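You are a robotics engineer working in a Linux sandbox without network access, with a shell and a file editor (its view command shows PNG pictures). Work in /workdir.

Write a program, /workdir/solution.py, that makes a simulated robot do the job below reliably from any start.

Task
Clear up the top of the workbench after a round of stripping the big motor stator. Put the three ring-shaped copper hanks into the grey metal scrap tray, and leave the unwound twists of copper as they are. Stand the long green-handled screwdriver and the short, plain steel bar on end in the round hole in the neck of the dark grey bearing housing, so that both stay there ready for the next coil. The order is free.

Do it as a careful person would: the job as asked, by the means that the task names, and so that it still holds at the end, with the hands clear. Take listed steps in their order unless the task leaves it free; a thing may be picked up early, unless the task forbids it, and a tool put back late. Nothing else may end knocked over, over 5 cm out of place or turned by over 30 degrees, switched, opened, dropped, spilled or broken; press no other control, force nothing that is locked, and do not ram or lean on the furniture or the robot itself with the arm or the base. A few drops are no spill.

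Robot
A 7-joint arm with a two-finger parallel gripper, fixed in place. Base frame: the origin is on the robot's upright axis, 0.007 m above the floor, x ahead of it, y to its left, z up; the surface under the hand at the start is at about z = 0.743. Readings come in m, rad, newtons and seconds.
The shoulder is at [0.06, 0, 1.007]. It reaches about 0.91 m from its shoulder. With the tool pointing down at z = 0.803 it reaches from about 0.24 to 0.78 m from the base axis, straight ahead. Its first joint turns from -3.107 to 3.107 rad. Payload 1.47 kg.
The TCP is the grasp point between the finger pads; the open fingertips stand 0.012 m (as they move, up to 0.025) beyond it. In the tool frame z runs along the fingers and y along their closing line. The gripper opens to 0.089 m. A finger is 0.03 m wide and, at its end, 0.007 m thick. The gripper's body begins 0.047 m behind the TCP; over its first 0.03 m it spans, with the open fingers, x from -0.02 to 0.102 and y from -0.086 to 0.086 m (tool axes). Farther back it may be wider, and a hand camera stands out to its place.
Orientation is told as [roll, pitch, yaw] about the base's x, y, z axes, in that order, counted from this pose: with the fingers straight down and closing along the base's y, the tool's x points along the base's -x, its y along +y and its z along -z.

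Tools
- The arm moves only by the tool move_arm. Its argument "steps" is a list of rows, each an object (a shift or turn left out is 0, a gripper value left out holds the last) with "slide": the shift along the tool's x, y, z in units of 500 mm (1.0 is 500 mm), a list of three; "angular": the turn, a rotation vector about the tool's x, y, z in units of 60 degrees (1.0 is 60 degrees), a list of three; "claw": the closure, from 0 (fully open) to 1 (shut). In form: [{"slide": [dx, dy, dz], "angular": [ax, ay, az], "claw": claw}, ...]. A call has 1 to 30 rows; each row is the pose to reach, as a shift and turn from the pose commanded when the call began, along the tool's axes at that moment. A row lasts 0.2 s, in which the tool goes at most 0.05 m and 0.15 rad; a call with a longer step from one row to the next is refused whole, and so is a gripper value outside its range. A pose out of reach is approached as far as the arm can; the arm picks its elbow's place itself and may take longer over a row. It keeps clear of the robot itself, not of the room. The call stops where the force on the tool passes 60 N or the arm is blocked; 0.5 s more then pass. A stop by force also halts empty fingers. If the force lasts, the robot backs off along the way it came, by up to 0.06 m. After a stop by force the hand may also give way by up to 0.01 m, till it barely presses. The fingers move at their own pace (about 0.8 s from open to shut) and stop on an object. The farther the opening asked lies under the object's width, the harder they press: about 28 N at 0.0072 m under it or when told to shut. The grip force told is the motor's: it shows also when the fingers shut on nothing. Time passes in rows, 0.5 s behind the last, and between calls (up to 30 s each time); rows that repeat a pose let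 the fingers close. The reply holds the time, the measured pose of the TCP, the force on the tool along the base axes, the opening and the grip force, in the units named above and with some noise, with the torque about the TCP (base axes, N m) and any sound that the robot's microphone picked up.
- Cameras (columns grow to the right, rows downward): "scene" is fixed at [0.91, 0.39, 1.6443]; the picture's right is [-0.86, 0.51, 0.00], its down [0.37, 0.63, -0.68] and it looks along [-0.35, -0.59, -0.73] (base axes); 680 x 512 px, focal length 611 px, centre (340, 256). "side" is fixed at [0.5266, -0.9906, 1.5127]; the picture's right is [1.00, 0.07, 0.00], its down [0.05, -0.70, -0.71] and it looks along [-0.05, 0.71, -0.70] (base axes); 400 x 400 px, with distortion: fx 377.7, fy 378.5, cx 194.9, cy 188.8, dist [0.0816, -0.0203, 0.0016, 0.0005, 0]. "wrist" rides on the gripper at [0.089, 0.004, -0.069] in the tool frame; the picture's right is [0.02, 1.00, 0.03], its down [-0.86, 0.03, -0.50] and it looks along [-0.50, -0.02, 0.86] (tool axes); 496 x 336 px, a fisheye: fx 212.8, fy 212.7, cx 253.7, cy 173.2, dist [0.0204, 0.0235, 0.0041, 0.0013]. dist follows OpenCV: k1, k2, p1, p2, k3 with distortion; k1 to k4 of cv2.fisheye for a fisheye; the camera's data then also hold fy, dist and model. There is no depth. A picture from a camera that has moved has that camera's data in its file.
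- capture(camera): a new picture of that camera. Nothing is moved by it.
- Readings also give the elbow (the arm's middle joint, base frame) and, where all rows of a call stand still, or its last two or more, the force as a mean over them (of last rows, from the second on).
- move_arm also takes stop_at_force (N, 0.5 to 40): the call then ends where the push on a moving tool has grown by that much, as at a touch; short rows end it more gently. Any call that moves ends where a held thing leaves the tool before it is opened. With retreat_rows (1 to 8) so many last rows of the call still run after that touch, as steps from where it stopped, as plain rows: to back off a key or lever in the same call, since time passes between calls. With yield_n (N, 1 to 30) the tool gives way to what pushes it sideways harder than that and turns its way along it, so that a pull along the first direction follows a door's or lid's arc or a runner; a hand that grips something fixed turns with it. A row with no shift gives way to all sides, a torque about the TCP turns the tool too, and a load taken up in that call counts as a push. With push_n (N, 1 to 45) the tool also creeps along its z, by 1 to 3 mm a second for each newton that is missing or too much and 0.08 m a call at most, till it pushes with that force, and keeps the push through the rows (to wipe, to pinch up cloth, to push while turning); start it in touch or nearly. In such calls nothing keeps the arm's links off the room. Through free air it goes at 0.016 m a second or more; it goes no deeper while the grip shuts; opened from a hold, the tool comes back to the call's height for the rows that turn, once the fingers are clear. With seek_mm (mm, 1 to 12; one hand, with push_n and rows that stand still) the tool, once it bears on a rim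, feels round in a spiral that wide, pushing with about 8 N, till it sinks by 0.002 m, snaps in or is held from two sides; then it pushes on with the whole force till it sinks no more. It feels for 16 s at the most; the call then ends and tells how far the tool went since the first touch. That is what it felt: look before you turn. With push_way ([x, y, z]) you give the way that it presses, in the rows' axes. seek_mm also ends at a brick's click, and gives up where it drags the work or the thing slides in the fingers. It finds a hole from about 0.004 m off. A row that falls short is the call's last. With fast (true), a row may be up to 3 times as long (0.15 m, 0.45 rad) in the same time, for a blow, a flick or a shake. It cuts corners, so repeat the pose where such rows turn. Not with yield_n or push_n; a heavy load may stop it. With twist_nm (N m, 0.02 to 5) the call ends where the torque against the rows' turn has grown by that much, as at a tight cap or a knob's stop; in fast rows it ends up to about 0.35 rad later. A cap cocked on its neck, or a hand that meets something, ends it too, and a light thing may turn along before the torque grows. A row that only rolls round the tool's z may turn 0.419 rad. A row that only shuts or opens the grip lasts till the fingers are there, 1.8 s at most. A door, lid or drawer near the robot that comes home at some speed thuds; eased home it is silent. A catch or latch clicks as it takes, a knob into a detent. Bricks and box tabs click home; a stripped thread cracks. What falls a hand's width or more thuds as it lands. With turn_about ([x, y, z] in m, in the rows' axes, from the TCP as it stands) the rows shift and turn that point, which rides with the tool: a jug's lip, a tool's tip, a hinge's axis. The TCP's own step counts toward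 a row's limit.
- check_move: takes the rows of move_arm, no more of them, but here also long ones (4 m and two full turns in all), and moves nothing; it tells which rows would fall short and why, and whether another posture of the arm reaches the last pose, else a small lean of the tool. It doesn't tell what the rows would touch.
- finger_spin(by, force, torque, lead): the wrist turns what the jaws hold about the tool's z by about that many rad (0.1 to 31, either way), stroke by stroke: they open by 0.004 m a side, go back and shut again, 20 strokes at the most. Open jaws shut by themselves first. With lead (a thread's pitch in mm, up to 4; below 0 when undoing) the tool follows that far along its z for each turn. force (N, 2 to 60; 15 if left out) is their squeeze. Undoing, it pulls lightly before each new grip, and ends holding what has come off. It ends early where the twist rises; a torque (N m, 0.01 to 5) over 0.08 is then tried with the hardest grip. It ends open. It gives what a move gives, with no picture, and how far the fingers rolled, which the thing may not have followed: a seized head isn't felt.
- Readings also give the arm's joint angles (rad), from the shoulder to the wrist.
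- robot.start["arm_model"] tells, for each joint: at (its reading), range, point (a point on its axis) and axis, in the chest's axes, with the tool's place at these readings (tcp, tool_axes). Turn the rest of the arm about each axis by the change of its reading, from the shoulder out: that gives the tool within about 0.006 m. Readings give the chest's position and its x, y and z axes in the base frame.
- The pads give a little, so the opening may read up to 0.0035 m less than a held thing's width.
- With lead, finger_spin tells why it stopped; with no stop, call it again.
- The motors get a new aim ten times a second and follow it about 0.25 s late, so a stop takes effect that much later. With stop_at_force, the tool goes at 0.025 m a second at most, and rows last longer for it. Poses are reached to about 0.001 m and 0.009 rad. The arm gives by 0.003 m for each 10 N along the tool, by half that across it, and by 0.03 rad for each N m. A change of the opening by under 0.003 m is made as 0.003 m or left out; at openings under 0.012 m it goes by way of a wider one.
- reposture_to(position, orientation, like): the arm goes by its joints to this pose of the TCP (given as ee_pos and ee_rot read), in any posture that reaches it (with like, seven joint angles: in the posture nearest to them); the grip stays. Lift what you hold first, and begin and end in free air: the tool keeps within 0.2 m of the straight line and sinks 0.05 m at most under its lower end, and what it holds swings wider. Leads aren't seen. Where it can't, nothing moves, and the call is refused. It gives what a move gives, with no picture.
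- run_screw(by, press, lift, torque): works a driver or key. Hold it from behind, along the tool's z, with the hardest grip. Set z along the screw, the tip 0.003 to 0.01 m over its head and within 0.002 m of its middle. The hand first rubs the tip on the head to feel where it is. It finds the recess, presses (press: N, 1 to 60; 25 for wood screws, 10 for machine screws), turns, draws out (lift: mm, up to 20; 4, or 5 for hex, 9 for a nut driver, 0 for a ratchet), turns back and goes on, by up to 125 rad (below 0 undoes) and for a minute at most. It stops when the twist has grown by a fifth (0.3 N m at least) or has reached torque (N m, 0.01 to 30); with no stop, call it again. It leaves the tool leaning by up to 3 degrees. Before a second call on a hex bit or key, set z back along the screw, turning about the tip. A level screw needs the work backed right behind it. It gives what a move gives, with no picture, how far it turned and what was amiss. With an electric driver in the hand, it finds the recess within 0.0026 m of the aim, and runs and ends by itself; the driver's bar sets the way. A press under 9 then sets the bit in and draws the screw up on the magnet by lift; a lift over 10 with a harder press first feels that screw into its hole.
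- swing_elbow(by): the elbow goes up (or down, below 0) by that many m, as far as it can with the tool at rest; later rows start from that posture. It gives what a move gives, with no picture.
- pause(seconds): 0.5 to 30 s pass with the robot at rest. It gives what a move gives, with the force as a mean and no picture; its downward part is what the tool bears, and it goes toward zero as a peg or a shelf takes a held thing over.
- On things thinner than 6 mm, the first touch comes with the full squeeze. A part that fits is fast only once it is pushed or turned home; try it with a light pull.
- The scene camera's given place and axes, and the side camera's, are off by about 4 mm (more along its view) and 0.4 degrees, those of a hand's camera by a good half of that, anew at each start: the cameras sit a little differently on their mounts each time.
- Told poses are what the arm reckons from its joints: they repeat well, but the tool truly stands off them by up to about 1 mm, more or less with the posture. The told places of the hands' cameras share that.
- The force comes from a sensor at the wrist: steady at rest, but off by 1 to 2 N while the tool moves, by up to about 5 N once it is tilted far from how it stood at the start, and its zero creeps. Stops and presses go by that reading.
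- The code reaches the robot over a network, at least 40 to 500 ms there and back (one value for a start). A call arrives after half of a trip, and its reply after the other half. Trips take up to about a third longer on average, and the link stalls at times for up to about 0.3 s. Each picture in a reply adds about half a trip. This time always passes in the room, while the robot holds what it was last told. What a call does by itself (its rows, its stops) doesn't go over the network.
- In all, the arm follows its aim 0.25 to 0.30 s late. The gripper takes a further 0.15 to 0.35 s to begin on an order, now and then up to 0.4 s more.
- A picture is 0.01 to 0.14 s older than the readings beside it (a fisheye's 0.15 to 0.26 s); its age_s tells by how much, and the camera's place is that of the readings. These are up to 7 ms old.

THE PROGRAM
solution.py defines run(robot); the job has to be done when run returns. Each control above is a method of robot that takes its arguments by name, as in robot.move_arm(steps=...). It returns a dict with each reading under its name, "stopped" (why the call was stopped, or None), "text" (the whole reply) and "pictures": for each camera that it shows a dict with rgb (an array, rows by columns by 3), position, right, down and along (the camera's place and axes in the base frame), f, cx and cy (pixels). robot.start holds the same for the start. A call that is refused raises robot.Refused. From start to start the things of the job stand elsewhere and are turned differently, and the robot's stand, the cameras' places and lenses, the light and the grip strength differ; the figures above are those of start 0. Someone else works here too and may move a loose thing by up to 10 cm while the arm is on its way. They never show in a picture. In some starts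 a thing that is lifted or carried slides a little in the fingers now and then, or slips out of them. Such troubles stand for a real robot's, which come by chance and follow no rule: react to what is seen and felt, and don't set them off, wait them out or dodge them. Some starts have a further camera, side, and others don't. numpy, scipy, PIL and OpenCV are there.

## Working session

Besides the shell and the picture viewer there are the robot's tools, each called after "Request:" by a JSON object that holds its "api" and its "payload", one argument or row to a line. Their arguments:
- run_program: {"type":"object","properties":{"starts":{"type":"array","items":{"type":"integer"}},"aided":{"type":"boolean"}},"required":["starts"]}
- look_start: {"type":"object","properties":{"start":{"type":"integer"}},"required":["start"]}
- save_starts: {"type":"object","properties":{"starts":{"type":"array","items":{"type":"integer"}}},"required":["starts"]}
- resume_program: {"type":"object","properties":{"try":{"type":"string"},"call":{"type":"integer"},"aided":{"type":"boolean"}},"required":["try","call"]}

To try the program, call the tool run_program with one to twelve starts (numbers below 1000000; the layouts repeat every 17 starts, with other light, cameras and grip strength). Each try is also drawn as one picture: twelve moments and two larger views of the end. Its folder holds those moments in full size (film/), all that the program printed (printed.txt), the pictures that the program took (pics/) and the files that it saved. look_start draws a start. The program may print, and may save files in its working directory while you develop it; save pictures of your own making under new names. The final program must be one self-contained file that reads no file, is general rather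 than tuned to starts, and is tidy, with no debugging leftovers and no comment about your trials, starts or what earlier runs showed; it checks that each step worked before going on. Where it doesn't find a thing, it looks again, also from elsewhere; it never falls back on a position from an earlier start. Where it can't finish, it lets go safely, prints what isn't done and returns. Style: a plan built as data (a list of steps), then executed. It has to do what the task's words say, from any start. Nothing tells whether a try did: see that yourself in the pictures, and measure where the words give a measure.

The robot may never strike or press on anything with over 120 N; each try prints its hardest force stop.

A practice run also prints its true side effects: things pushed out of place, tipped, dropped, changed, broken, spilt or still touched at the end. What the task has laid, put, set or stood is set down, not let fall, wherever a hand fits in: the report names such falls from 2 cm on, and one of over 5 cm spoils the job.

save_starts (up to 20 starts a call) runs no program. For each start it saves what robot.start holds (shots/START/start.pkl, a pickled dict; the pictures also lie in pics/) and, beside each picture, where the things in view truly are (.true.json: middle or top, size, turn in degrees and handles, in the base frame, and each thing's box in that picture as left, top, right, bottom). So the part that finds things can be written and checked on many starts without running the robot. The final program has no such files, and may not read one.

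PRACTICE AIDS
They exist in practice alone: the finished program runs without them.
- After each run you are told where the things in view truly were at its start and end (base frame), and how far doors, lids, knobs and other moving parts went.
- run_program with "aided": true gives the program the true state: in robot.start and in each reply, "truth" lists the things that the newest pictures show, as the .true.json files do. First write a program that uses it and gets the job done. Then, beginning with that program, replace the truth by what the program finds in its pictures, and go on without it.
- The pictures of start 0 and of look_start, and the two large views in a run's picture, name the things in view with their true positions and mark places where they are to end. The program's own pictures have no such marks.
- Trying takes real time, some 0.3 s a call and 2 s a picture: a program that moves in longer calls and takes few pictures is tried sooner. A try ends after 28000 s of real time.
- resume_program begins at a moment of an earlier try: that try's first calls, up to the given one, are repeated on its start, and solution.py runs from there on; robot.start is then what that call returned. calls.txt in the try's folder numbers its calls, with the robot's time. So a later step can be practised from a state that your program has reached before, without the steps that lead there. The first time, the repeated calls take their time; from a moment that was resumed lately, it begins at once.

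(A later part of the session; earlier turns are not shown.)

```bash
cd /workdir; ls; ls dev; wc -l dev/m*.py; cat dev/m0_head.py dev/m1_kin.py dev/m2_body.py dev/m3_arm.py
```

```text
dev
lst.py
pics
runs
shots
solution.py
start0
base0.py
base1.py
c1.py
data.py
e1.py
e10.py
e2.py
e3.py
e4.py
e5.py
e6.py
e7.py
e8.py
e9.py
m0_head.py
m1_kin.py
m2_body.py
m3_arm.py
m4_cam.py
m5_shapes.py
m6_find.py
m7_world.py
m8_plan.py
m9_job.py
t_det.py
t_ik.py
util.py
   34 dev/m0_head.py
   49 dev/m1_kin.py
   23 dev/m2_body.py
  100 dev/m3_arm.py
   52 dev/m4_cam.py
  131 dev/m5_shapes.py
  100 dev/m6_find.py
   66 dev/m7_world.py
  239 dev/m8_plan.py
  289 dev/m9_job.py
 1083 total
"""Clear the workbench: copper hanks into the scrap tray, screwdriver and bar into the housing's bore."""
from dataclasses import dataclass, field, replace
from itertools import product

import cv2
import numpy as np
from scipy.optimize import least_squares
from scipy.spatial import cKDTree
from scipy.spatial.transform import Rotation

UP = np.array([0.0, 0.0, 1.0])


# ---------------------------------------------------------------- geometry

def unit(v):
    return v / np.maximum(np.linalg.norm(v, axis=-1, keepdims=True), 1e-9)


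def turn(rotvec):
    return Rotation.from_rotvec(rotvec).as_matrix()


def heading(angle):
    return np.stack([np.cos(angle), np.sin(angle), np.zeros_like(angle)], axis=-1)


def bearing(v):
    return np.arctan2(v[..., 1], v[..., 0])


def wrap(angle):
    return (angle + np.pi) % (2 * np.pi) - np.pi


# ---------------------------------------------------------------- arm

TOOL_AT_ZERO = np.diag([-1.0, 1.0, -1.0])


class Kinematics:
    """Forward and inverse kinematics for many postures at once."""

    def __init__(self, start):
        model, chest, axes = start["arm_model"], np.array(start["chest position"]), np.array(start["chest axes"])
        self.axis = unit(np.array(model["axis"]) @ axes)
        self.point = np.array(model["point"]) @ axes + chest
        self.tcp = np.array(model["tcp"]) @ axes + chest
        self.tool = (np.array(model["tool_axes"]) @ axes).T
        self.at = np.array(model["at"])
        self.low, self.high = np.array(model["range"]).T
        self.shoulder = self.point[0]

    def forward(self, q):
        """Tool positions, tool rotations, joint points and joint axes."""
        rot, shift = np.tile(np.eye(3), (len(q), 1, 1)), np.zeros((len(q), 3))
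        points, axes = [], []
        for j in range(7):
            points.append(rot @ self.point[j] + shift)
            axes.append(rot @ self.axis[j])
            rot = rot @ turn(np.outer(q[:, j] - self.at[j], self.axis[j]))
            shift = points[j] - rot @ self.point[j]
        return rot @ self.tcp + shift, rot @ self.tool, np.stack(points, 1), np.stack(axes, 1)

    def solve(self, pos, rot, seed=None):
        """Postures for the poses, elbow up unless seeded, and which of them reach."""
        if seed is None:
            seed = np.tile([0.0, 0.4, 0.0, 1.7, 0.0, 1.2, 0.0], (len(pos), 1))
            seed[:, 0] = bearing(pos - 0.25 * rot[:, :, 2] - self.shoulder)
            local = self.forward(seed)[1].transpose(0, 2, 1) @ rot
            seed[:, 6] = np.arctan2(local[:, 1, 0] - local[:, 0, 1], local[:, 0, 0] + local[:, 1, 1])
        q = np.array(np.broadcast_to(seed, (len(pos), 7)))
        freedom = np.array([1, 1, 0.1, 1, 1, 1, 1])
        for _ in range(20):
            now_pos, now_rot, points, axes = self.forward(q)
            error = np.hstack([pos - now_pos, 0.3 * Rotation.from_matrix(rot @ now_rot.transpose(0, 2, 1)).as_rotvec()])
            jac = np.concatenate([np.cross(axes, now_pos[:, None] - points), 0.3 * axes], axis=2) * freedom[:, None]
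            step = (jac @ np.linalg.solve(jac.transpose(0, 2, 1) @ jac + 1e-4 * np.eye(6), error[..., None]))[..., 0]
            q += freedom * step / np.maximum(1, np.abs(step).max(1, keepdims=True) / 0.3)
            q[:, 6] = wrap(q[:, 6])
            q[:, :6] = np.clip(q[:, :6], self.low[:6], self.high[:6])
        return q, (np.linalg.norm(error, axis=1) < 0.001) & (np.minimum(q - self.low, self.high - q).min(1) > 0.12)


def fingertip(width):
    """How far the fingertips stand beyond the TCP at an opening."""
    return np.sqrt(0.055 ** 2 - (width / 2 - 0.009) ** 2) - 0.030


def hand_spheres(width):
    """Rows of (x, y, z, radius) in the tool frame that enclose the gripper and its camera."""
    half, tip = width / 2, fingertip(width)
    side = [(x, half + r - 0.002, tip - back, r) for x in (-0.01, 0, 0.01)
            for back, r in ((0.005, 0.006), (0.016, 0.008), (0.030, 0.010), (0.045, 0.012))]
    side += [(0, half + 0.018, -0.034, 0.017), (0, 0.036 + 0.78 * half, -0.044, 0.017), (0, 0.045, -0.062, 0.018)]
    side += [(0.004, 0.024, z, 0.033) for z in (-0.075, -0.105, -0.135)] + [(0.089, 0.012, -0.086, 0.024)]
    middle = [(-0.040, 0, -0.102, 0.027), (0.058, 0, -0.112, 0.018)]
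    middle += [(0, 0, z, 0.047) for z in (-0.165, -0.205, -0.245, -0.28)]
    return np.vstack([side, np.array(side) * [1, -1, 1, 1], middle])


def placed(spheres, pos, rot):
    """Spheres of a moving frame in the base frame, for one pose or for many."""
    centres = spheres[:, :3] @ np.swapaxes(rot, -1, -2) + pos[..., None, :]
    return np.concatenate([centres, np.broadcast_to(spheres[:, 3:], centres.shape[:-1] + (1,))], axis=-1)


class Trouble(Exception):
    """A step went otherwise than planned."""


class Arm:
    """Moves the tool and keeps track of its commanded pose and of its grip."""

    def __init__(self, robot):
        self.robot, self.kinematics = robot, Kinematics(robot.start)
        self.reading = robot.start
        self.pos, self.rot = self.measured()
        self.gripping = False

    @property
    def joints(self):
        return np.array(self.reading["joint angles"])

    @property
    def width(self):
        return self.reading["width"]

    def measured(self):
        rot = Rotation.from_euler("xyz", self.reading["ee_rot"]).as_matrix() @ TOOL_AT_ZERO
        return np.array(self.reading["ee_pos"]), rot

    def note(self, reading):
        self.reading = reading
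        pos, rot = self.measured()
        if reading["stopped"] or np.linalg.norm(pos - self.pos) < 0.006 and not self.gripping:
            self.pos = pos
        if reading["stopped"] and angle_between(rot, self.rot) > 0.025:
            self.rot = rot
        if self.gripping and self.width < 0.003:
            self.gripping = False
            raise Trouble("it has left the fingers")

    def follow(self, positions, rotations, force=None):
        """Go through the poses, a row each. With a force, stop at a touch and tell whether there was one."""
        guard = {"stop_at_force": force} if force else {}
        for first in range(0, len(positions), 30):
            poses = list(zip(positions[first:first + 30], rotations[first:first + 30]))
            rows = [{"slide": ((pos - self.pos) @ self.rot / 0.5).tolist(),
                     "angular": (Rotation.from_matrix(self.rot.T @ rot).as_rotvec() / np.radians(60)).tolist()}
                    for pos, rot in poses]
            reading = self.robot.move_arm(steps=rows, **guard)
            self.pos, self.rot = poses[-1]
            self.note(reading)
            if reading["stopped"] and force:
                return True
            if reading["stopped"]:
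                raise Trouble(reading["stopped"])
            if np.linalg.norm(self.measured()[0] - self.pos) > 0.01:
                raise Trouble("the arm fell short of its pose")
        return False

    def shift(self, way, pace=0.015, force=None):
        """Go straight by pace metres a row."""
        count = int(np.linalg.norm(way) / pace) + 1
        return self.follow(np.linspace(self.pos, self.pos + way, count + 1)[1:], [self.rot] * count, force)

    def lower(self, depth, beyond, force):
        """Sink to a surface expected at a depth, slowly over the last stretch; returns how much higher it stopped."""
        level = self.pos[2] - depth
        if not self.shift(-UP * max(depth - 0.008, 0), 0.004, force):
            self.shift(UP * (level - beyond - self.pos[2]), 0.0015, force)
        return self.pos[2] - level

    def pivot(self, point, rotvec, force):
        """Turn slowly about a point until something is touched."""
        turns = turn(np.linspace(np.zeros(3), rotvec, int(np.linalg.norm(rotvec) / 0.012) + 2)[1:])
        return self.follow(point + turns @ (self.pos - point), turns @ self.rot, force)

    def glide(self, postures, pos, rot):
        """Follow the tool's track along a row of postures, easing in and out, and end exactly at a pose."""
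        track, turns = self.kinematics.forward(postures)[:2]
        share = np.linspace(0, 1, len(postures))[:, None]
        track = track + (1 - share) * (self.pos - track[0]) + share * (pos - track[-1])
        first, last = Rotation.from_matrix([self.rot @ turns[0].T, rot @ turns[-1].T]).as_rotvec()
        turns = Rotation.from_matrix(turn((1 - share) * first + share * last) @ turns)
        pace, turning = (0.025, 0.09) if self.gripping else (0.04, 0.13)
        rows = np.maximum(np.linalg.norm(np.diff(track, axis=0), axis=1) / pace,
                          (turns[1:] * turns[:-1].inv()).magnitude() / turning)
        clock = np.cumsum(np.r_[0, rows + 1e-6])
        count = int(clock[-1]) + 4
        speed = np.minimum(np.minimum(np.arange(1, count + 1), np.arange(count, 0, -1)), 4)
        times = np.cumsum(speed) / speed.sum() * clock[-1]
        self.follow(interp1d(clock, track, axis=0)(times), Slerp(clock, turns)(times).as_matrix())

    def raise_elbow(self):
        self.note(self.robot.swing_elbow(by=0.2))

    def open_to(self, width):
        self.gripping = False
        self.note(self.robot.move_arm(steps=[{"claw": 1 - width / FULL_OPENING}] * 2))

    def picture(self, camera):
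        self.note(self.robot.pause(seconds=0.5))
        return self.robot.capture(camera=camera)["pictures"][camera]
```

```bash
cd /workdir; cat dev/m4_cam.py dev/m5_shapes.py dev/m6_find.py
```

```text
# ---------------------------------------------------------------- pictures

class View:
    """One picture as log brightness, redness and yellowness, with its camera's geometry."""

    def __init__(self, picture, hidden_by):
        self.position = np.array(picture["position"])
        self.axes = np.array([picture["right"], picture["down"], picture["along"]])
        self.focal = np.array([picture["f"], picture.get("fy", picture["f"])])
        self.centre = np.array([picture["cx"], picture["cy"]]) - 0.5
        self.dist = list(picture.get("dist", [0.0] * 5))
        self.fisheye = picture.get("model") == "fisheye"
        rgb = np.asarray(picture["rgb"], np.float32)
        red, green, blue = np.moveaxis(np.log(cv2.GaussianBlur(rgb, (0, 0), 0.6) + 12), 2, 0)
        self.image = np.dstack([(red + green + blue) / 3, red - green, green - blue])
        self.hide(hidden_by)

    def hide(self, spheres):
        """Blank what lies behind the spheres."""
        hidden = np.zeros(self.image.shape[:2], np.uint8)
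        for *point, radius in spheres:
            distance = np.linalg.norm(point - self.position)
            if distance > 2 * radius:
                size = self.focal[0] * np.arcsin(radius / distance) * 1.15 + 2
                cv2.circle(hidden, [int(c) for c in self.project(np.array(point))], int(size), 1, -1)
        self.image[hidden > 0] = np.nan

    def project(self, points):
        x, y, z = np.moveaxis((points - self.position) @ self.axes.T, -1, 0)
        off = np.hypot(x, y) + 1e-9
        angle = np.arctan2(off, z)
        if self.fisheye:
            scale, limit = angle * np.polyval([*self.dist[::-1], 1], angle ** 2) / off, 1.12
        else:
            depth = np.maximum(z, 1e-3)
            scale, limit = np.polyval([self.dist[1], self.dist[0], 1], (off / depth) ** 2) / depth, 0.8
        pixels = np.stack([x * scale, y * scale], axis=-1) * self.focal + self.centre
        return np.where((angle < limit)[..., None], pixels, -9999.0)

    def sample(self, points):
        """The three channels at a two-dimensional array of points, NaN where they aren't seen."""
        return cv2.remap(self.image, self.project(points).astype(np.float32), None, cv2.INTER_LINEAR,
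                         borderValue=(np.nan,) * 3)


def grid(middle, half, step):
    """A level square of points; columns run along x and rows along y."""
    ticks = np.arange(-half, half + step / 2, step)
    x, y = np.meshgrid(ticks, ticks)
    return middle + np.dstack([x, y, np.zeros_like(x)])


# ---------------------------------------------------------------- the things

HANK_AXES, HANK_WALL, HANK_HEIGHT = np.array([0.059, 0.036]), 0.018, 0.022
BAR_LENGTH, BAR_RADIUS = 0.18, 0.0054
DRIVER_LENGTH, SHAFT_RADIUS, HANDLE_RADIUS, COLLAR_X = 0.324, 0.004, 0.015, -0.028
BORE_RADIUS, NECK_RADIUS, RIM_HEIGHT, LEDGE_HEIGHT = 0.021, 0.027, 0.072, 0.0155
TRAY_HALF, TRAY_HEIGHT = np.array([0.167, 0.122]), 0.051

BRIGHTER, REDDER, YELLOWER = np.eye(3)


def oval(a, b, z, count):
    """Points of an ellipse and their outward normals."""
    ring = heading(np.arange(count) * 2 * np.pi / count)
    return ring * [a, b, 0] + z * UP, unit(ring * [b, a, 0])


def stroke(start, end, count):
    """Points of a straight edge and the normals to its right."""
    return np.linspace(start, end, count), np.tile(unit(np.cross(np.subtract(end, start), UP)), (count, 1))


def flanks(x0, x1, radius, z0, z1, count):
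    """Both long edges of a round piece that lies along x."""
    edges = stroke([x0, -radius, z0], [x1, -radius, z1], count), stroke([x1, radius, z1], [x0, radius, z0], count)
    return [np.vstack(part) for part in zip(*edges)]


def tip_edge(x, radius, z, count):
    """The end of a round piece; it faces along x for a positive radius."""
    return stroke([x, -radius / 2, z], [x, radius / 2, z], count)


def frame_edges(half, z, count):
    corners = np.array([[1, -1, 0], [1, 1, 0], [-1, 1, 0], [-1, -1, 0]]) * [*half, 0] + z * UP
    sides = [stroke(0.97 * a + 0.03 * b, 0.03 * a + 0.97 * b, count) for a, b in zip(corners, np.roll(corners, -1, 0))]
    return [np.vstack(part) for part in zip(*sides)]


def beads(points, radius):
    return np.column_stack([points, np.full(len(points), radius)])


class Shape:
    """How a kind of thing looks from above and what room it takes.

    An edge is (points, normals, contrast): the contrast weighs the channels' difference from inside to outside.
    """

    def __init__(self, name, edges, body, period, stretch, needed, grain=0.004):
        self.name, self.period, self.stretch = name, period, np.array(stretch)
        self.needed, self.grain = needed, grain
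        self.points = np.vstack([edge[0] for edge in edges])
        self.normals = np.vstack([edge[1] for edge in edges])
        self.contrast = np.vstack([np.tile(edge[2], (len(edge[0]), 1)) for edge in edges])
        self.body = np.vstack(body)


HANK = Shape(
    "hank",
    [(*oval(*(HANK_AXES + HANK_WALL / 2), HANK_HEIGHT / 2, 48), 7 * REDDER),
     (*oval(*(HANK_AXES - HANK_WALL / 2), HANK_HEIGHT / 2, 40), -7 * REDDER)],
    [beads(oval(*HANK_AXES, HANK_HEIGHT / 2, 28)[0], 0.011)], np.pi, (0.08, 0.08), 0.55)
BAR = Shape(
    "steel bar",
    [(*flanks(-0.087, 0.087, BAR_RADIUS, BAR_RADIUS, BAR_RADIUS, 30), -14 * REDDER),
     (*tip_edge(BAR_LENGTH / 2, BAR_RADIUS, BAR_RADIUS, 8), -14 * REDDER),
     (*tip_edge(-BAR_LENGTH / 2, -BAR_RADIUS, BAR_RADIUS, 8), -14 * REDDER)],
    [beads(np.linspace([-0.085, 0, BAR_RADIUS], [0.085, 0, BAR_RADIUS], 18), BAR_RADIUS)], np.pi, (0.03, 0), 0.62)
DRIVER = Shape(
    "screwdriver",
    [(*flanks(-0.145, -0.075, HANDLE_RADIUS, 0.016, 0.014, 14), -4 * REDDER),
     (*flanks(-0.060, -0.033, 0.012, 0.014, 0.013, 6), -4 * REDDER),
     (*tip_edge(-DRIVER_LENGTH / 2, -HANDLE_RADIUS, 0.017, 6), -4 * REDDER),
     (*tip_edge(COLLAR_X, HANDLE_RADIUS, 0.015, 6), -4 * REDDER),
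     (*flanks(-0.02, 0.13, SHAFT_RADIUS, 0.012, 0.006, 20), -14 * REDDER),
     (*tip_edge(DRIVER_LENGTH / 2, SHAFT_RADIUS, 0.005, 4), -14 * REDDER)],
    [beads(np.linspace([-0.148, 0, 0.017], [-0.042, 0, 0.014], 10), HANDLE_RADIUS),
     beads(np.linspace([-0.025, 0, 0.013], [0.157, 0, 0.006], 19), 0.005)], 2 * np.pi, (0.03, 0), 0.58)
HOUSING = Shape(
    "bearing housing",
    [(*oval(BORE_RADIUS, BORE_RADIUS, RIM_HEIGHT, 40), -2 * BRIGHTER),
     (*oval(0.0435, 0.0435, 0.055, 40), 4 * BRIGHTER),
     (*oval(0.068, 0.068, 0.006, 30), -14 * REDDER)],
    [beads(oval(0.024, 0.024, z, 24)[0], 0.003) for z in (0.069, 0.06)]
    + [beads(oval(0.036, 0.036, z, 18)[0], 0.013) for z in (0.044, 0.025)]
    + [beads(oval(0.072, 0.072, 0.006, 30)[0], 0.012)], 0, (0, 0), 0.45)
TRAY = Shape(
    "scrap tray",
    [(*frame_edges(TRAY_HALF + 0.001, TRAY_HEIGHT, 30), -9 * (REDDER + YELLOWER)),
     (*frame_edges(TRAY_HALF - 0.002, TRAY_HEIGHT, 15), -4 * BRIGHTER)],
    [beads(frame_edges(TRAY_HALF, z, 36)[0], 0.005) for z in (0.046, 0.033, 0.02, 0.007)], np.pi, (0.12, 0.12), 0.5, 0.01)
LEVER = Shape(
    "press lever",
    [(*flanks(-0.07, 0.07, 0.009, 0.172, 0.140, 24), 5 * REDDER),
     (*tip_edge(0.0735, 0.009, 0.139, 8), 5 * REDDER),
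     (*tip_edge(-0.0735, -0.009, 0.173, 8), 5 * REDDER)],
    [beads(np.linspace([-0.26, 0, 0.215], [0.082, 0, 0.137], 36), 0.015)]
    + [beads(np.linspace([x, 0.04, 0.03], [x, 0.04, 0.22], 6), 0.05) for x in (-0.19, -0.26)],
    2 * np.pi, (0.04, 0), 0.6)


@dataclass(frozen=True, eq=False)
class Thing:
    """A shape at a place: the middle of its underside, its turn and its size against the usual one."""
    shape: Shape
    pos: np.ndarray
    yaw: float
    size: np.ndarray = field(default_factory=lambda: np.ones(2))
    score: float = 0.0

    @property
    def rot(self):
        return turn(self.yaw * UP)

    @property
    def body(self):
        return self.shape.body * [*self.size, 1, 1]

    @property
    def spheres(self):
        return placed(self.body, self.pos, self.rot)

    def distance(self, point):
        return np.linalg.norm((point - self.pos)[:2])

    def seen_in(self, view):
        """The share of its outline that a view takes in."""
        return np.isfinite(view.sample((self.shape.points @ self.rot.T + self.pos)[None])[..., 0]).mean()


# ---------------------------------------------------------------- finding things

def agreement(shape, views, poses, z, reach):
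    """How well the views bear out the shape's edges at each pose (x, y, yaw, length scale, width scale)."""
    rot = turn(np.outer(poses[:, 2], UP)).transpose(0, 2, 1)
    scale = np.column_stack([poses[:, 3:], np.ones(len(poses))])[:, None]
    points = (shape.points * scale) @ rot + np.column_stack([poses[:, :2], np.full(len(poses), z)])[:, None]
    across = reach * shape.normals @ rot
    votes = np.array([np.tanh(((view.sample(points - across) - view.sample(points + across)) * shape.contrast).sum(2))
                      for view in views])
    return (np.nansum(votes, 0) / np.maximum(np.isfinite(votes).sum(0), 1)).mean(1)


def fit(guess, views):
    """The thing near a guess that agrees best with the views, by line searches from coarse to fine."""
    shape, pose = guess.shape, np.array([*guess.pos[:2], guess.yaw, *guess.size])
    length, width = np.abs(shape.points[:, :2]).max(0)
    along, across = np.pad(guess.rot.T[:2, :2], ((0, 0), (0, 3)))
    spin, longer, wider = np.diag([0, 0, 1 / length, 1 / length, 1 / width])[2:]
    pairs = zip(((across, spin), (along, longer), (across, wider)), (shape.period, *shape.stretch))
    moves = [across, along] + [spin] * bool(shape.period)
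    moves += [(shift + sign * change) / 2 for (shift, change), free in pairs if free for sign in (1, -1)]
    for span, reach in (3 * shape.grain, shape.grain), (2 * shape.grain, 0.003), (shape.grain, 0.002), (0.003, 0.002):
        for move in moves:
            poses = pose + np.outer(np.linspace(-span, span, 17), move)
            poses[:, 3:] = np.clip(poses[:, 3:], 1 - shape.stretch, 1 + shape.stretch)
            scores = agreement(shape, views, poses, guess.pos[2], reach) - 1e-4 * np.abs(np.arange(17) - 8)
            weights = np.exp((scores - scores.max()) / 0.004) * (np.abs(np.arange(17) - scores.argmax()) <= 3)
            pose = np.average(poses, 0, weights)
    score = agreement(shape, views, pose[None], guess.pos[2], 0.003)[0]
    return Thing(shape, np.array([*pose[:2], guess.pos[2]]), pose[2], pose[3:], score)


def guesses(shape, view, middle, half, count, step=0.004):
    """Likely places of a shape, from a vote of its edges over a square of the bench."""
    margin = int(np.linalg.norm(shape.points[:, :2], axis=1).max() / step) + 4
    cells = 2 * int(half / step) + 1
    plane = grid(middle, (cells // 2 + margin) * step, step)
    levels = np.round(shape.points[:, 2] / 0.006) * 0.006
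    blur = shape.grain / step
    turns = np.arange(0, max(shape.period, 0.01), 1.3 * blur / margin)
    votes, slopes, maps = np.zeros((len(turns), cells, cells), np.float32), {}, {}
    for point, normal, contrast, level in zip(shape.points, shape.normals, shape.contrast, levels):
        kind = (level, *contrast)
        if kind not in slopes:
            image = view.sample(plane + level * UP) @ contrast.astype(np.float32)
            slopes[kind] = [cv2.GaussianBlur(np.nan_to_num(d) * blur, (0, 0), 0.6 * blur) for d in np.gradient(image)]
        for vote, yaw in zip(votes, turns):
            sector = round((bearing(normal) + yaw) / (np.pi / 8)) % 16
            if (kind, sector) not in maps:
                (cos, sin, _), (dy, dx) = heading(sector * np.pi / 8).astype(np.float32), slopes[kind]
                maps[kind, sector] = np.tanh(-2 * (dx * cos + dy * sin) - 0.5 * abs(dy * cos - dx * sin))
            spot = complex(*point[:2]) * np.exp(1j * yaw) / step
            column, row = margin + round(spot.real), margin + round(spot.imag)
            vote += maps[kind, sector][row:row + cells, column:column + cells]
    best, found = votes.max(0) / len(levels), []
    while len(found) < count and best.max() > 0.4 * shape.needed:
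        row, column = np.unravel_index(best.argmax(), best.shape)
        found.append(Thing(shape, plane[margin + row, margin + column], turns[votes[:, row, column].argmax()]))
        cv2.circle(best, (int(column), int(row)), int(0.03 / step), 0, -1)
    return found


def detect(shape, views, middle, half):
    """All things of a shape that the views show in a square round the middle, the surest first."""
    fitted = [fit(guess, views) for view in views for guess in guesses(shape, view, middle, half, 5)]
    found = []
    for thing in sorted(fitted, key=lambda thing: -thing.score):
        if thing.score > shape.needed and all(thing.distance(other.pos) > 0.03 for other in found):
            found.append(thing)
    return found


def standing_rod(shape, view, housing, spans):
    """Score and spheres of the rod that best explains a streak rising out of the bore.

    A span is (from, to, radius, contrast), measured from the rod's lower end.
    """
    count, random = 6000, np.random.default_rng(0)
    ways = random.uniform(0, 2 * np.pi, count)
    at_rim = heading(ways) * random.uniform(0.011, 0.019, (count, 1)) + RIM_HEIGHT * UP
    if shape is DRIVER:
        feet = -heading(ways) * random.uniform(0.002, 0.012, (count, 1))
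    else:
        feet = heading(ways + random.normal(0, 1.5, count)) * 0.014 + LEDGE_HEIGHT * UP
    axes = unit(at_rim - feet)
    feet = feet + housing.pos + random.normal(0, 0.002, (count, 3))
    sideways = unit(np.cross(axes, feet - view.position))[:, None]
    scores = 0
    for start, end, radius, contrast in spans:
        points = feet[:, None] + np.linspace(start, end, 12)[:, None] * axes[:, None]
        inside = view.sample(points)
        steps = [(inside - view.sample(points + sign * (radius + 0.004) * sideways)) @ contrast for sign in (1, -1)]
        scores = scores + np.nan_to_num(np.tanh(np.minimum(*steps))).clip(0).mean(1) / len(spans)
    best = scores.argmax()
    spheres = [beads(feet[best] + np.outer(np.arange(start - 0.01, end + 0.015, 0.008), axes[best]), radius)
               for start, end, radius, _ in spans]
    return scores[best], np.vstack(spheres)
```

```bash
cd /workdir; cat dev/m7_world.py dev/m8_plan.py
```

```text
# ---------------------------------------------------------------- what is known of the bench

ROUGH_BENCH_HEIGHT = 0.75
TALLEST_CLUTTER = 0.45
SECTORS = 120


class World:
    """The things found so far, and how far out from the shoulder the bench has been seen to be clear."""

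    def __init__(self, shoulder):
        self.shoulder, self.top = shoulder, ROUGH_BENCH_HEIGHT
        self.things, self.standing = [], {}
        self.clear_to = np.full(SECTORS, 0.45)
        self.column = beads(np.linspace(shoulder - 0.3 * UP, shoulder, 8), 0.09)

    def all(self, shape):
        return [thing for thing in self.things if thing.shape is shape]

    def one(self, shape):
        if not self.all(shape):
            raise Trouble(f"the {shape.name} hasn't been found")
        return self.all(shape)[0]

    def forget(self, things):
        self.things = [thing for thing in self.things if thing not in things]

    def enter(self, thing):
        self.forget([old for old in self.all(thing.shape) if thing.shape is not HANK or old.distance(thing.pos) < 0.03])
        self.things.append(thing)
        if thing.shape is not LEVER:
            inner = replace(thing, size=thing.size * 0.75) if thing.shape is TRAY else thing
            sector, radius = self.polar(inner.spheres)
            for step in (-1, 0, 1):
                np.maximum.at(self.clear_to, (sector + step) % SECTORS, radius)
            self.clear_to = grey_closing(self.clear_to, 9, mode="wrap")

    def in_tray(self, thing):
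        return any((np.abs((thing.spheres[:, :3] - tray.pos) @ tray.rot)[:, :2] < TRAY_HALF * tray.size).all()
                   for tray in self.all(TRAY))

    def polar(self, spheres):
        offset = spheres[..., :2] - self.shoulder[:2]
        sector = np.round(bearing(offset) * SECTORS / (2 * np.pi)).astype(int) % SECTORS
        return sector, np.linalg.norm(offset, axis=-1) + spheres[..., 3]

    def heights(self, spheres):
        return spheres[..., 2] - spheres[..., 3] - self.top

    def trespass(self, spheres):
        """How far each set of spheres pokes into the clutter behind the things of the job."""
        sector, radius = self.polar(spheres)
        return np.minimum(radius - self.clear_to[sector], TALLEST_CLUTTER - self.heights(spheres)).max(-1)

    def gap(self, spheres, but=None):
        """The least distance from each set of spheres to the known things, up to 0.05 m."""
        solids = np.vstack([self.column, *self.standing.values()] + [t.spheres for t in self.things if t is not but])
        gaps = np.full(spheres.shape[:-1], 0.05)
        for radius in np.unique(solids[:, 3]):
            centres, reach = solids[solids[:, 3] == radius, :3], radius + 0.1
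            near = ((spheres[..., :3] > centres.min(0) - reach) & (spheres[..., :3] < centres.max(0) + reach)).all(-1)
            distance = cKDTree(centres).query(spheres[near][:, :3], distance_upper_bound=reach)[0]
            gaps[near] = np.minimum(gaps[near], distance - radius - spheres[near][:, 3])
        return gaps.min(-1)


# ---------------------------------------------------------------- choosing poses and routes

NOTHING = np.zeros((0, 4))
HOVER = 0.06
LEAN = 0.26


def over(value, limit):
    return np.maximum(value - limit, 0)


@dataclass
class Grasps:
    """Tool poses in a thing's own frame, with a cost each."""
    pos: np.ndarray
    rot: np.ndarray
    cost: np.ndarray

    def __getitem__(self, index):
        return Grasps(self.pos[index], self.rot[index], self.cost[index])

    def tool(self, pos, rot):
        """The tool poses when the thing is at the given poses."""
        return pos + (rot @ self.pos[..., None])[..., 0], rot @ self.rot


def pinches(sites, tilts, leans, opening):
    """Grasps from above at sites (x, y, direction of the wall or rod, cost), with the fingertips just off the bench.

    Tilts turn the tool about its closing line and leans about the wall or rod; both are (angle, cost).
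    """
    tip = fingertip(opening)
    corners = np.array(list(product((-0.015, 0.015), (-opening / 2 - 0.007, opening / 2 + 0.007), (tip,))))
    either_way = [sorted({(sign * angle, cost) for angle, cost in turns for sign in (1, -1)}) for turns in (tilts, leans)]
    x, y, way, cost, flip, tilt, tilt_cost, lean, lean_cost = np.array(
        [np.hstack(choice) for choice in product(sites, (0, np.pi), *either_way)]).T
    rot = Rotation.from_euler("ZXY", np.column_stack([way + flip, lean, tilt])).as_matrix() @ TOOL_AT_ZERO
    pos = np.column_stack([x, y, 0 * x]) - rot[:, :, 2] * (tip - 0.007)
    pos[:, 2] = 0.001 - (rot[:, 2] @ corners.T).min(1)
    return Grasps(pos, rot, cost + tilt_cost + lean_cost)


def grasps_on(thing):
    if thing.shape is HANK:
        points, normals = oval(*HANK_AXES * thing.size, 0, 16)
        sites = [(*point[:2], bearing(normal) + np.pi / 2, 0.6 * abs(normal[0])) for point, normal in zip(points, normals)]
        tilts, leans = [(0, 0), (0.2, 0.2), (0.35, 0.6), (0.5, 1.6)], [(0, 0), (0.12, 1)]
    elif thing.shape is DRIVER:
        sites = [(COLLAR_X + 0.025 + x, 0, 0, 60 * x) for x in (0, 0.01, 0.02, 0.035, 0.05, 0.08)]
        tilts, leans = [(0, 0), (0.12, 0.3), (0.24, 1.5), (0.4, 4)], [(0, 0), (0.1, 0.3), (0.2, 0.9), (0.3, 2.5)]
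    else:
        sites = [(x, 0, 0, 300 * x * x) for x in np.linspace(-0.06, 0.06, 9)]
        tilts, leans = [(0, 0), (0.12, 0.1), (0.24, 0.5), (0.36, 1.5), (0.5, 3)], [(0, 0), (0.08, 1)]
    return pinches(sites, tilts, leans, HANDLING[thing.shape].opening)


class Planner:
    def __init__(self, arm, world):
        self.arm, self.world, self.kinematics = arm, world, arm.kinematics

    def body(self, postures, width, load=NOTHING):
        """Spheres round the forearm, the hand and its load."""
        pos, rot, points, _ = self.kinematics.forward(postures)
        forearm = np.stack([*np.linspace(points[:, 3], points[:, 5], 6), points[:, 6]], 1)
        forearm = np.pad(forearm, ((0, 0), (0, 0), (0, 1)), constant_values=0.055)
        return np.concatenate([forearm, placed(np.vstack([hand_spheres(width), load]), pos, rot)], 1)

    def strain(self, q):
        """The cost of postures near a joint's end, a stretched or folded elbow or a straight wrist."""
        margin = np.minimum(q - self.kinematics.low, self.kinematics.high - q)
        return (6 * (over(0.5, margin) ** 2).sum(1) + 6 * over(0.8, q[:, 3]) ** 2 + 6 * over(q[:, 3], 2.5) ** 2
                + 12 * over(0.7, q[:, 5]) ** 2 + 12 * over(-0.3, q[:, 1]) ** 2)

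    def rate(self, stations, width, load=NOTHING, but=None):
        """Cost and first posture of many manoeuvres, each passing one pose of every station (positions, rotations)."""
        postures, strain, gap, trespass = [], 0, np.inf, 0
        for pos, rot in stations:
            q, reached = self.kinematics.solve(pos, rot, postures[-1] if postures else None)
            postures.append(q)
            spheres = self.body(q, width, load)
            bulk = self.world.heights(spheres)[:, spheres[0, :, 3] > 0.016].min(1)
            gap = np.minimum(gap, np.minimum(self.world.gap(spheres, but), bulk - 0.015))
            strain = np.maximum(strain, np.where(reached & (q[:, 5] > 0.2), self.strain(q), np.inf))
            trespass = np.maximum(trespass, self.world.trespass(spheres))
        crowding = np.where(gap < -0.006, np.inf, 40 * over(0.025, gap) + 400 * over(0.006, gap))
        return strain + crowding + 15 * over(trespass, 0.01) + 40 * over(trespass, 0.06), postures[0]

    def effort(self, start, end):
        return 0.25 * np.linalg.norm(end - start, axis=-1)

    def cheapest(self, costs, rate):
        """Index and posture of the best choice; rate prices a batch of indices on top of their own costs."""
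        order, best = np.argsort(costs)[:4000], (np.inf, None, None)
        for batch in np.array_split(order, len(order) // 400 + 1):
            if not len(batch) or costs[batch[0]] > best[0] - 0.8:
                break
            extra, postures = rate(batch)
            pick = (costs[batch] + extra).argmin()
            best = min(best, (costs[batch[pick]] + extra[pick], batch[pick], postures[pick]), key=lambda b: b[0])
        if best[1] is None:
            raise Trouble("no free pose is in reach")
        return best[1:]

    def route(self, goal, load):
        """Postures along a curve to the goal, bent as little as it takes to clear everything."""
        start, random = self.arm.joints, np.random.default_rng(0)
        t = np.linspace(0, 1, 36)[:, None]
        straight, bends = start + t * (goal - start), 6.75 * np.hstack([t * (1 - t) ** 2, t ** 2 * (1 - t)])

        def margins(curves):
            spheres = self.body(curves.reshape(-1, 7), self.arm.width, load)
            found = [self.world.gap(spheres) - 0.02, self.world.heights(spheres).min(1) - 0.045,
                     0.03 - self.world.trespass(spheres)]
            return np.stack(found, -1).reshape(len(curves), -1, 3)

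        allowed = np.minimum(margins(straight[None, [0, -1]]).min(1), 0)
        bend, tries = np.zeros((2, 7)), 1
        for spread in (0, 0.15, 0.25, 0.15, 0.1, 0.2, 0.1, 0.05, 0.3, 0.2, 0.1, 0.05):
            trials = bend + spread * random.normal(size=(tries, 2, 7)) * (random.random((tries, 2, 7)) < 0.4)
            trials[0], tries = bend, 60
            trials[1:5] = bend + np.multiply.outer((0.02, 0.05, 0.1, 0.2), [[0, -1, 0, 0.3, 0, 0.7, 0]])[:len(trials) - 1]
            lack = over(allowed, margins(straight + bends @ trials))
            cost = 100 * (lack.max(1) + 2 * lack.mean(1)).sum(1) + np.linalg.norm(trials, axis=(1, 2))
            bend, worst = trials[cost.argmin()], lack[cost.argmin()].max()
            if worst < 0.004:
                break
        if worst > 0.012:
            raise Trouble("no free route was found")
        return straight + bends @ bend

    def viewpoint(self, mount, target, distance, load, used):
        """A tool pose that shows the target to the wrist camera from above, away from the places already used."""
        place, axes = mount
        sight = unit(axes[2] - 0.25 * axes[1])
        inward = bearing(self.world.shoulder - target)
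        slant, side, back, roll = np.array(list(product(
            (0.01, 0.2, 0.4, 0.6, 0.8), (0, -1, 1), (1, 1.25, 1.6), np.arange(10) * np.pi / 5))).T
        ray = -(heading(inward + side) * np.sin(slant)[:, None] + UP * np.cos(slant)[:, None])
        level = Rotation.align_vectors([-UP, heading(inward)], [sight, unit(np.cross(sight, axes[0]))])[0].as_matrix()
        rot = turn(unit(np.cross(-UP, ray)) * slant[:, None]) @ turn(np.outer(roll, UP)) @ level
        eye = target - ray * distance * back[:, None]
        pos = eye - rot @ place
        cost = 4 * slant ** 2 + 3 * (back - 1) + sum(25 * over(0.14, np.linalg.norm(eye - u, axis=1)) for u in used)

        def rate(i):
            extra, q = self.rate([(pos[i], rot[i])], self.arm.width, load)
            spheres = self.body(q, self.arm.width, load)
            caution = 100 * over(self.world.trespass(spheres), 0.02) + 200 * over(0.03, self.world.gap(spheres))
            return extra + caution + self.effort(self.arm.joints, q), q

        index, posture = self.cheapest(cost, rate)
        return pos[index], rot[index], posture

    def picks(self, thing, grasps, opening):
        """The grasps that can be made where the thing lies, priced, and the postures above them."""
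        pos, rot = grasps.tool(thing.pos, thing.rot)
        cost, postures = self.rate([(pos + UP * rise, rot) for rise in (HOVER, HOVER / 2, 0)], opening, but=thing)
        usable = np.isfinite(cost)
        return replace(grasps, cost=grasps.cost + cost)[usable], postures[usable]

    def transfer(self, grasps, postures, goals, opening):
        """The best pair of a grasp and a goal, and the posture in which that goal is approached."""
        g, k = np.indices((len(grasps.cost), len(goals.cost))).reshape(2, -1)
        pos, rot = grasps[g].tool(goals.pos[k], goals.rot[k])
        stretch = np.linalg.norm(pos - 0.247 * rot[:, :, 2] - self.world.shoulder, axis=1)
        hint = 60 * over(stretch, 0.7) + 6 * over(rot[:, 2, 2], 0)

        def rate(i):
            cost, q = self.rate(goals.stations(pos[i], rot[i]), opening)
            return cost + self.effort(postures[g[i]], q), q

        index, posture = self.cheapest(grasps.cost[g] + goals.cost[k] + hint, rate)
        return g[index], pos[index], rot[index], posture


@dataclass
class Goals:
    """Poses of a carried thing just above where it is to go, and the tool poses that follow from there."""
    pos: np.ndarray
    rot: np.ndarray
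    cost: np.ndarray
    stations: Callable


def tray_goals(world, hank, still_to_come):
    """Places on the tray's floor that keep off its walls and off other hanks, and leave room for those to come."""
    tray, ways = world.one(TRAY), np.arange(24) * np.pi / 12
    long, short = HANK_AXES * hank.size + HANK_WALL / 2

    def extent(angle):
        return np.hypot(long * np.cos(angle), short * np.sin(angle))

    def crowding(pos_a, yaw_a, pos_b, yaw_b):
        reach_a, reach_b = extent(ways - yaw_a[:, None]), extent(ways - yaw_b[:, None])
        gap = ((pos_a[:, None] - pos_b) @ heading(ways).T - reach_a[:, None] - reach_b).max(2)
        return 60 * over(0.015, gap) + np.minimum(400 * over(0.004, gap), 5)

    x, y, yaw = np.array(list(product(np.linspace(-1, 1, 9), (-1, 0, 1), np.arange(6) * np.pi / 6))).T
    room = TRAY_HALF * tray.size - 0.022
    pos = tray.pos + np.column_stack([x * (room[0] - extent(yaw)), y * (room[1] - extent(yaw - np.pi / 2)), 0 * x]) @ tray.rot.T
    yaw = yaw + tray.yaw
    cost = 25 * over(np.linalg.norm((pos - world.shoulder)[:, :2], axis=1), 0.76)
    for other in filter(world.in_tray, world.all(HANK)):
        cost += crowding(pos, yaw, other.pos[None], np.array([other.yaw]))[:, 0] * (other is not hank)
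    between = crowding(pos, yaw, pos, yaw)
    second = between + cost
    if still_to_come == 1:
        cost = cost + second.min(1)
    elif still_to_come > 1:
        cost = cost + [(row[:, None] + row + between).min() for row in second]
    rise = (TRAY_HEIGHT + 0.02) * UP
    return Goals(np.tile(pos + rise, (2, 1)), turn(np.outer(np.r_[yaw, yaw + np.pi], UP)), np.tile(cost, 2),
                 lambda at, rot: [(at, rot), (at - rise, rot)])


def bench_goals(thing):
    """Places on the bench at or near where a thing was taken from."""
    x, y = np.array(list(product((0, -0.03, 0.03), repeat=2))).T
    return Goals(thing.pos + np.column_stack([x, y, HOVER + 0 * x]), np.tile(thing.rot, (len(x), 1, 1)),
                 100 * np.hypot(x, y), lambda at, rot: [(at, rot), (at - HOVER * UP, rot)])


def bore_goals(world, rod):
    """The rod on end over the bore, facing every way: the screwdriver blade down, the bar either way up."""
    bore, length = world.one(HOUSING).pos, HANDLING[rod.shape].length
    way, pitch = np.array(list(product(np.arange(24) * np.pi / 12, (1,) if rod.shape is DRIVER else (1, -1)))).T
    rot = Rotation.from_euler("ZY", np.column_stack([way, pitch * np.pi / 2])).as_matrix()
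    pos = np.tile(bore + (RIM_HEIGHT + 0.025 + length / 2) * UP, (len(way), 1))

    def stations(at, tool):
        ahead = unit(tool[:, :, 2] * [1, 1, 0])
        down = at - (RIM_HEIGHT + 0.025 - LEDGE_HEIGHT * (rod.shape is BAR)) * UP
        lean = turn(np.cross(UP, ahead) * LEAN * (rod.shape is DRIVER))
        rest = bore + (lean @ (down - bore)[..., None])[..., 0]
        return [(at, tool), (down, tool), (rest, lean @ tool), (rest - 0.07 * ahead, lean @ tool)]

    return Goals(pos, rot, 0 * way, stations)
```

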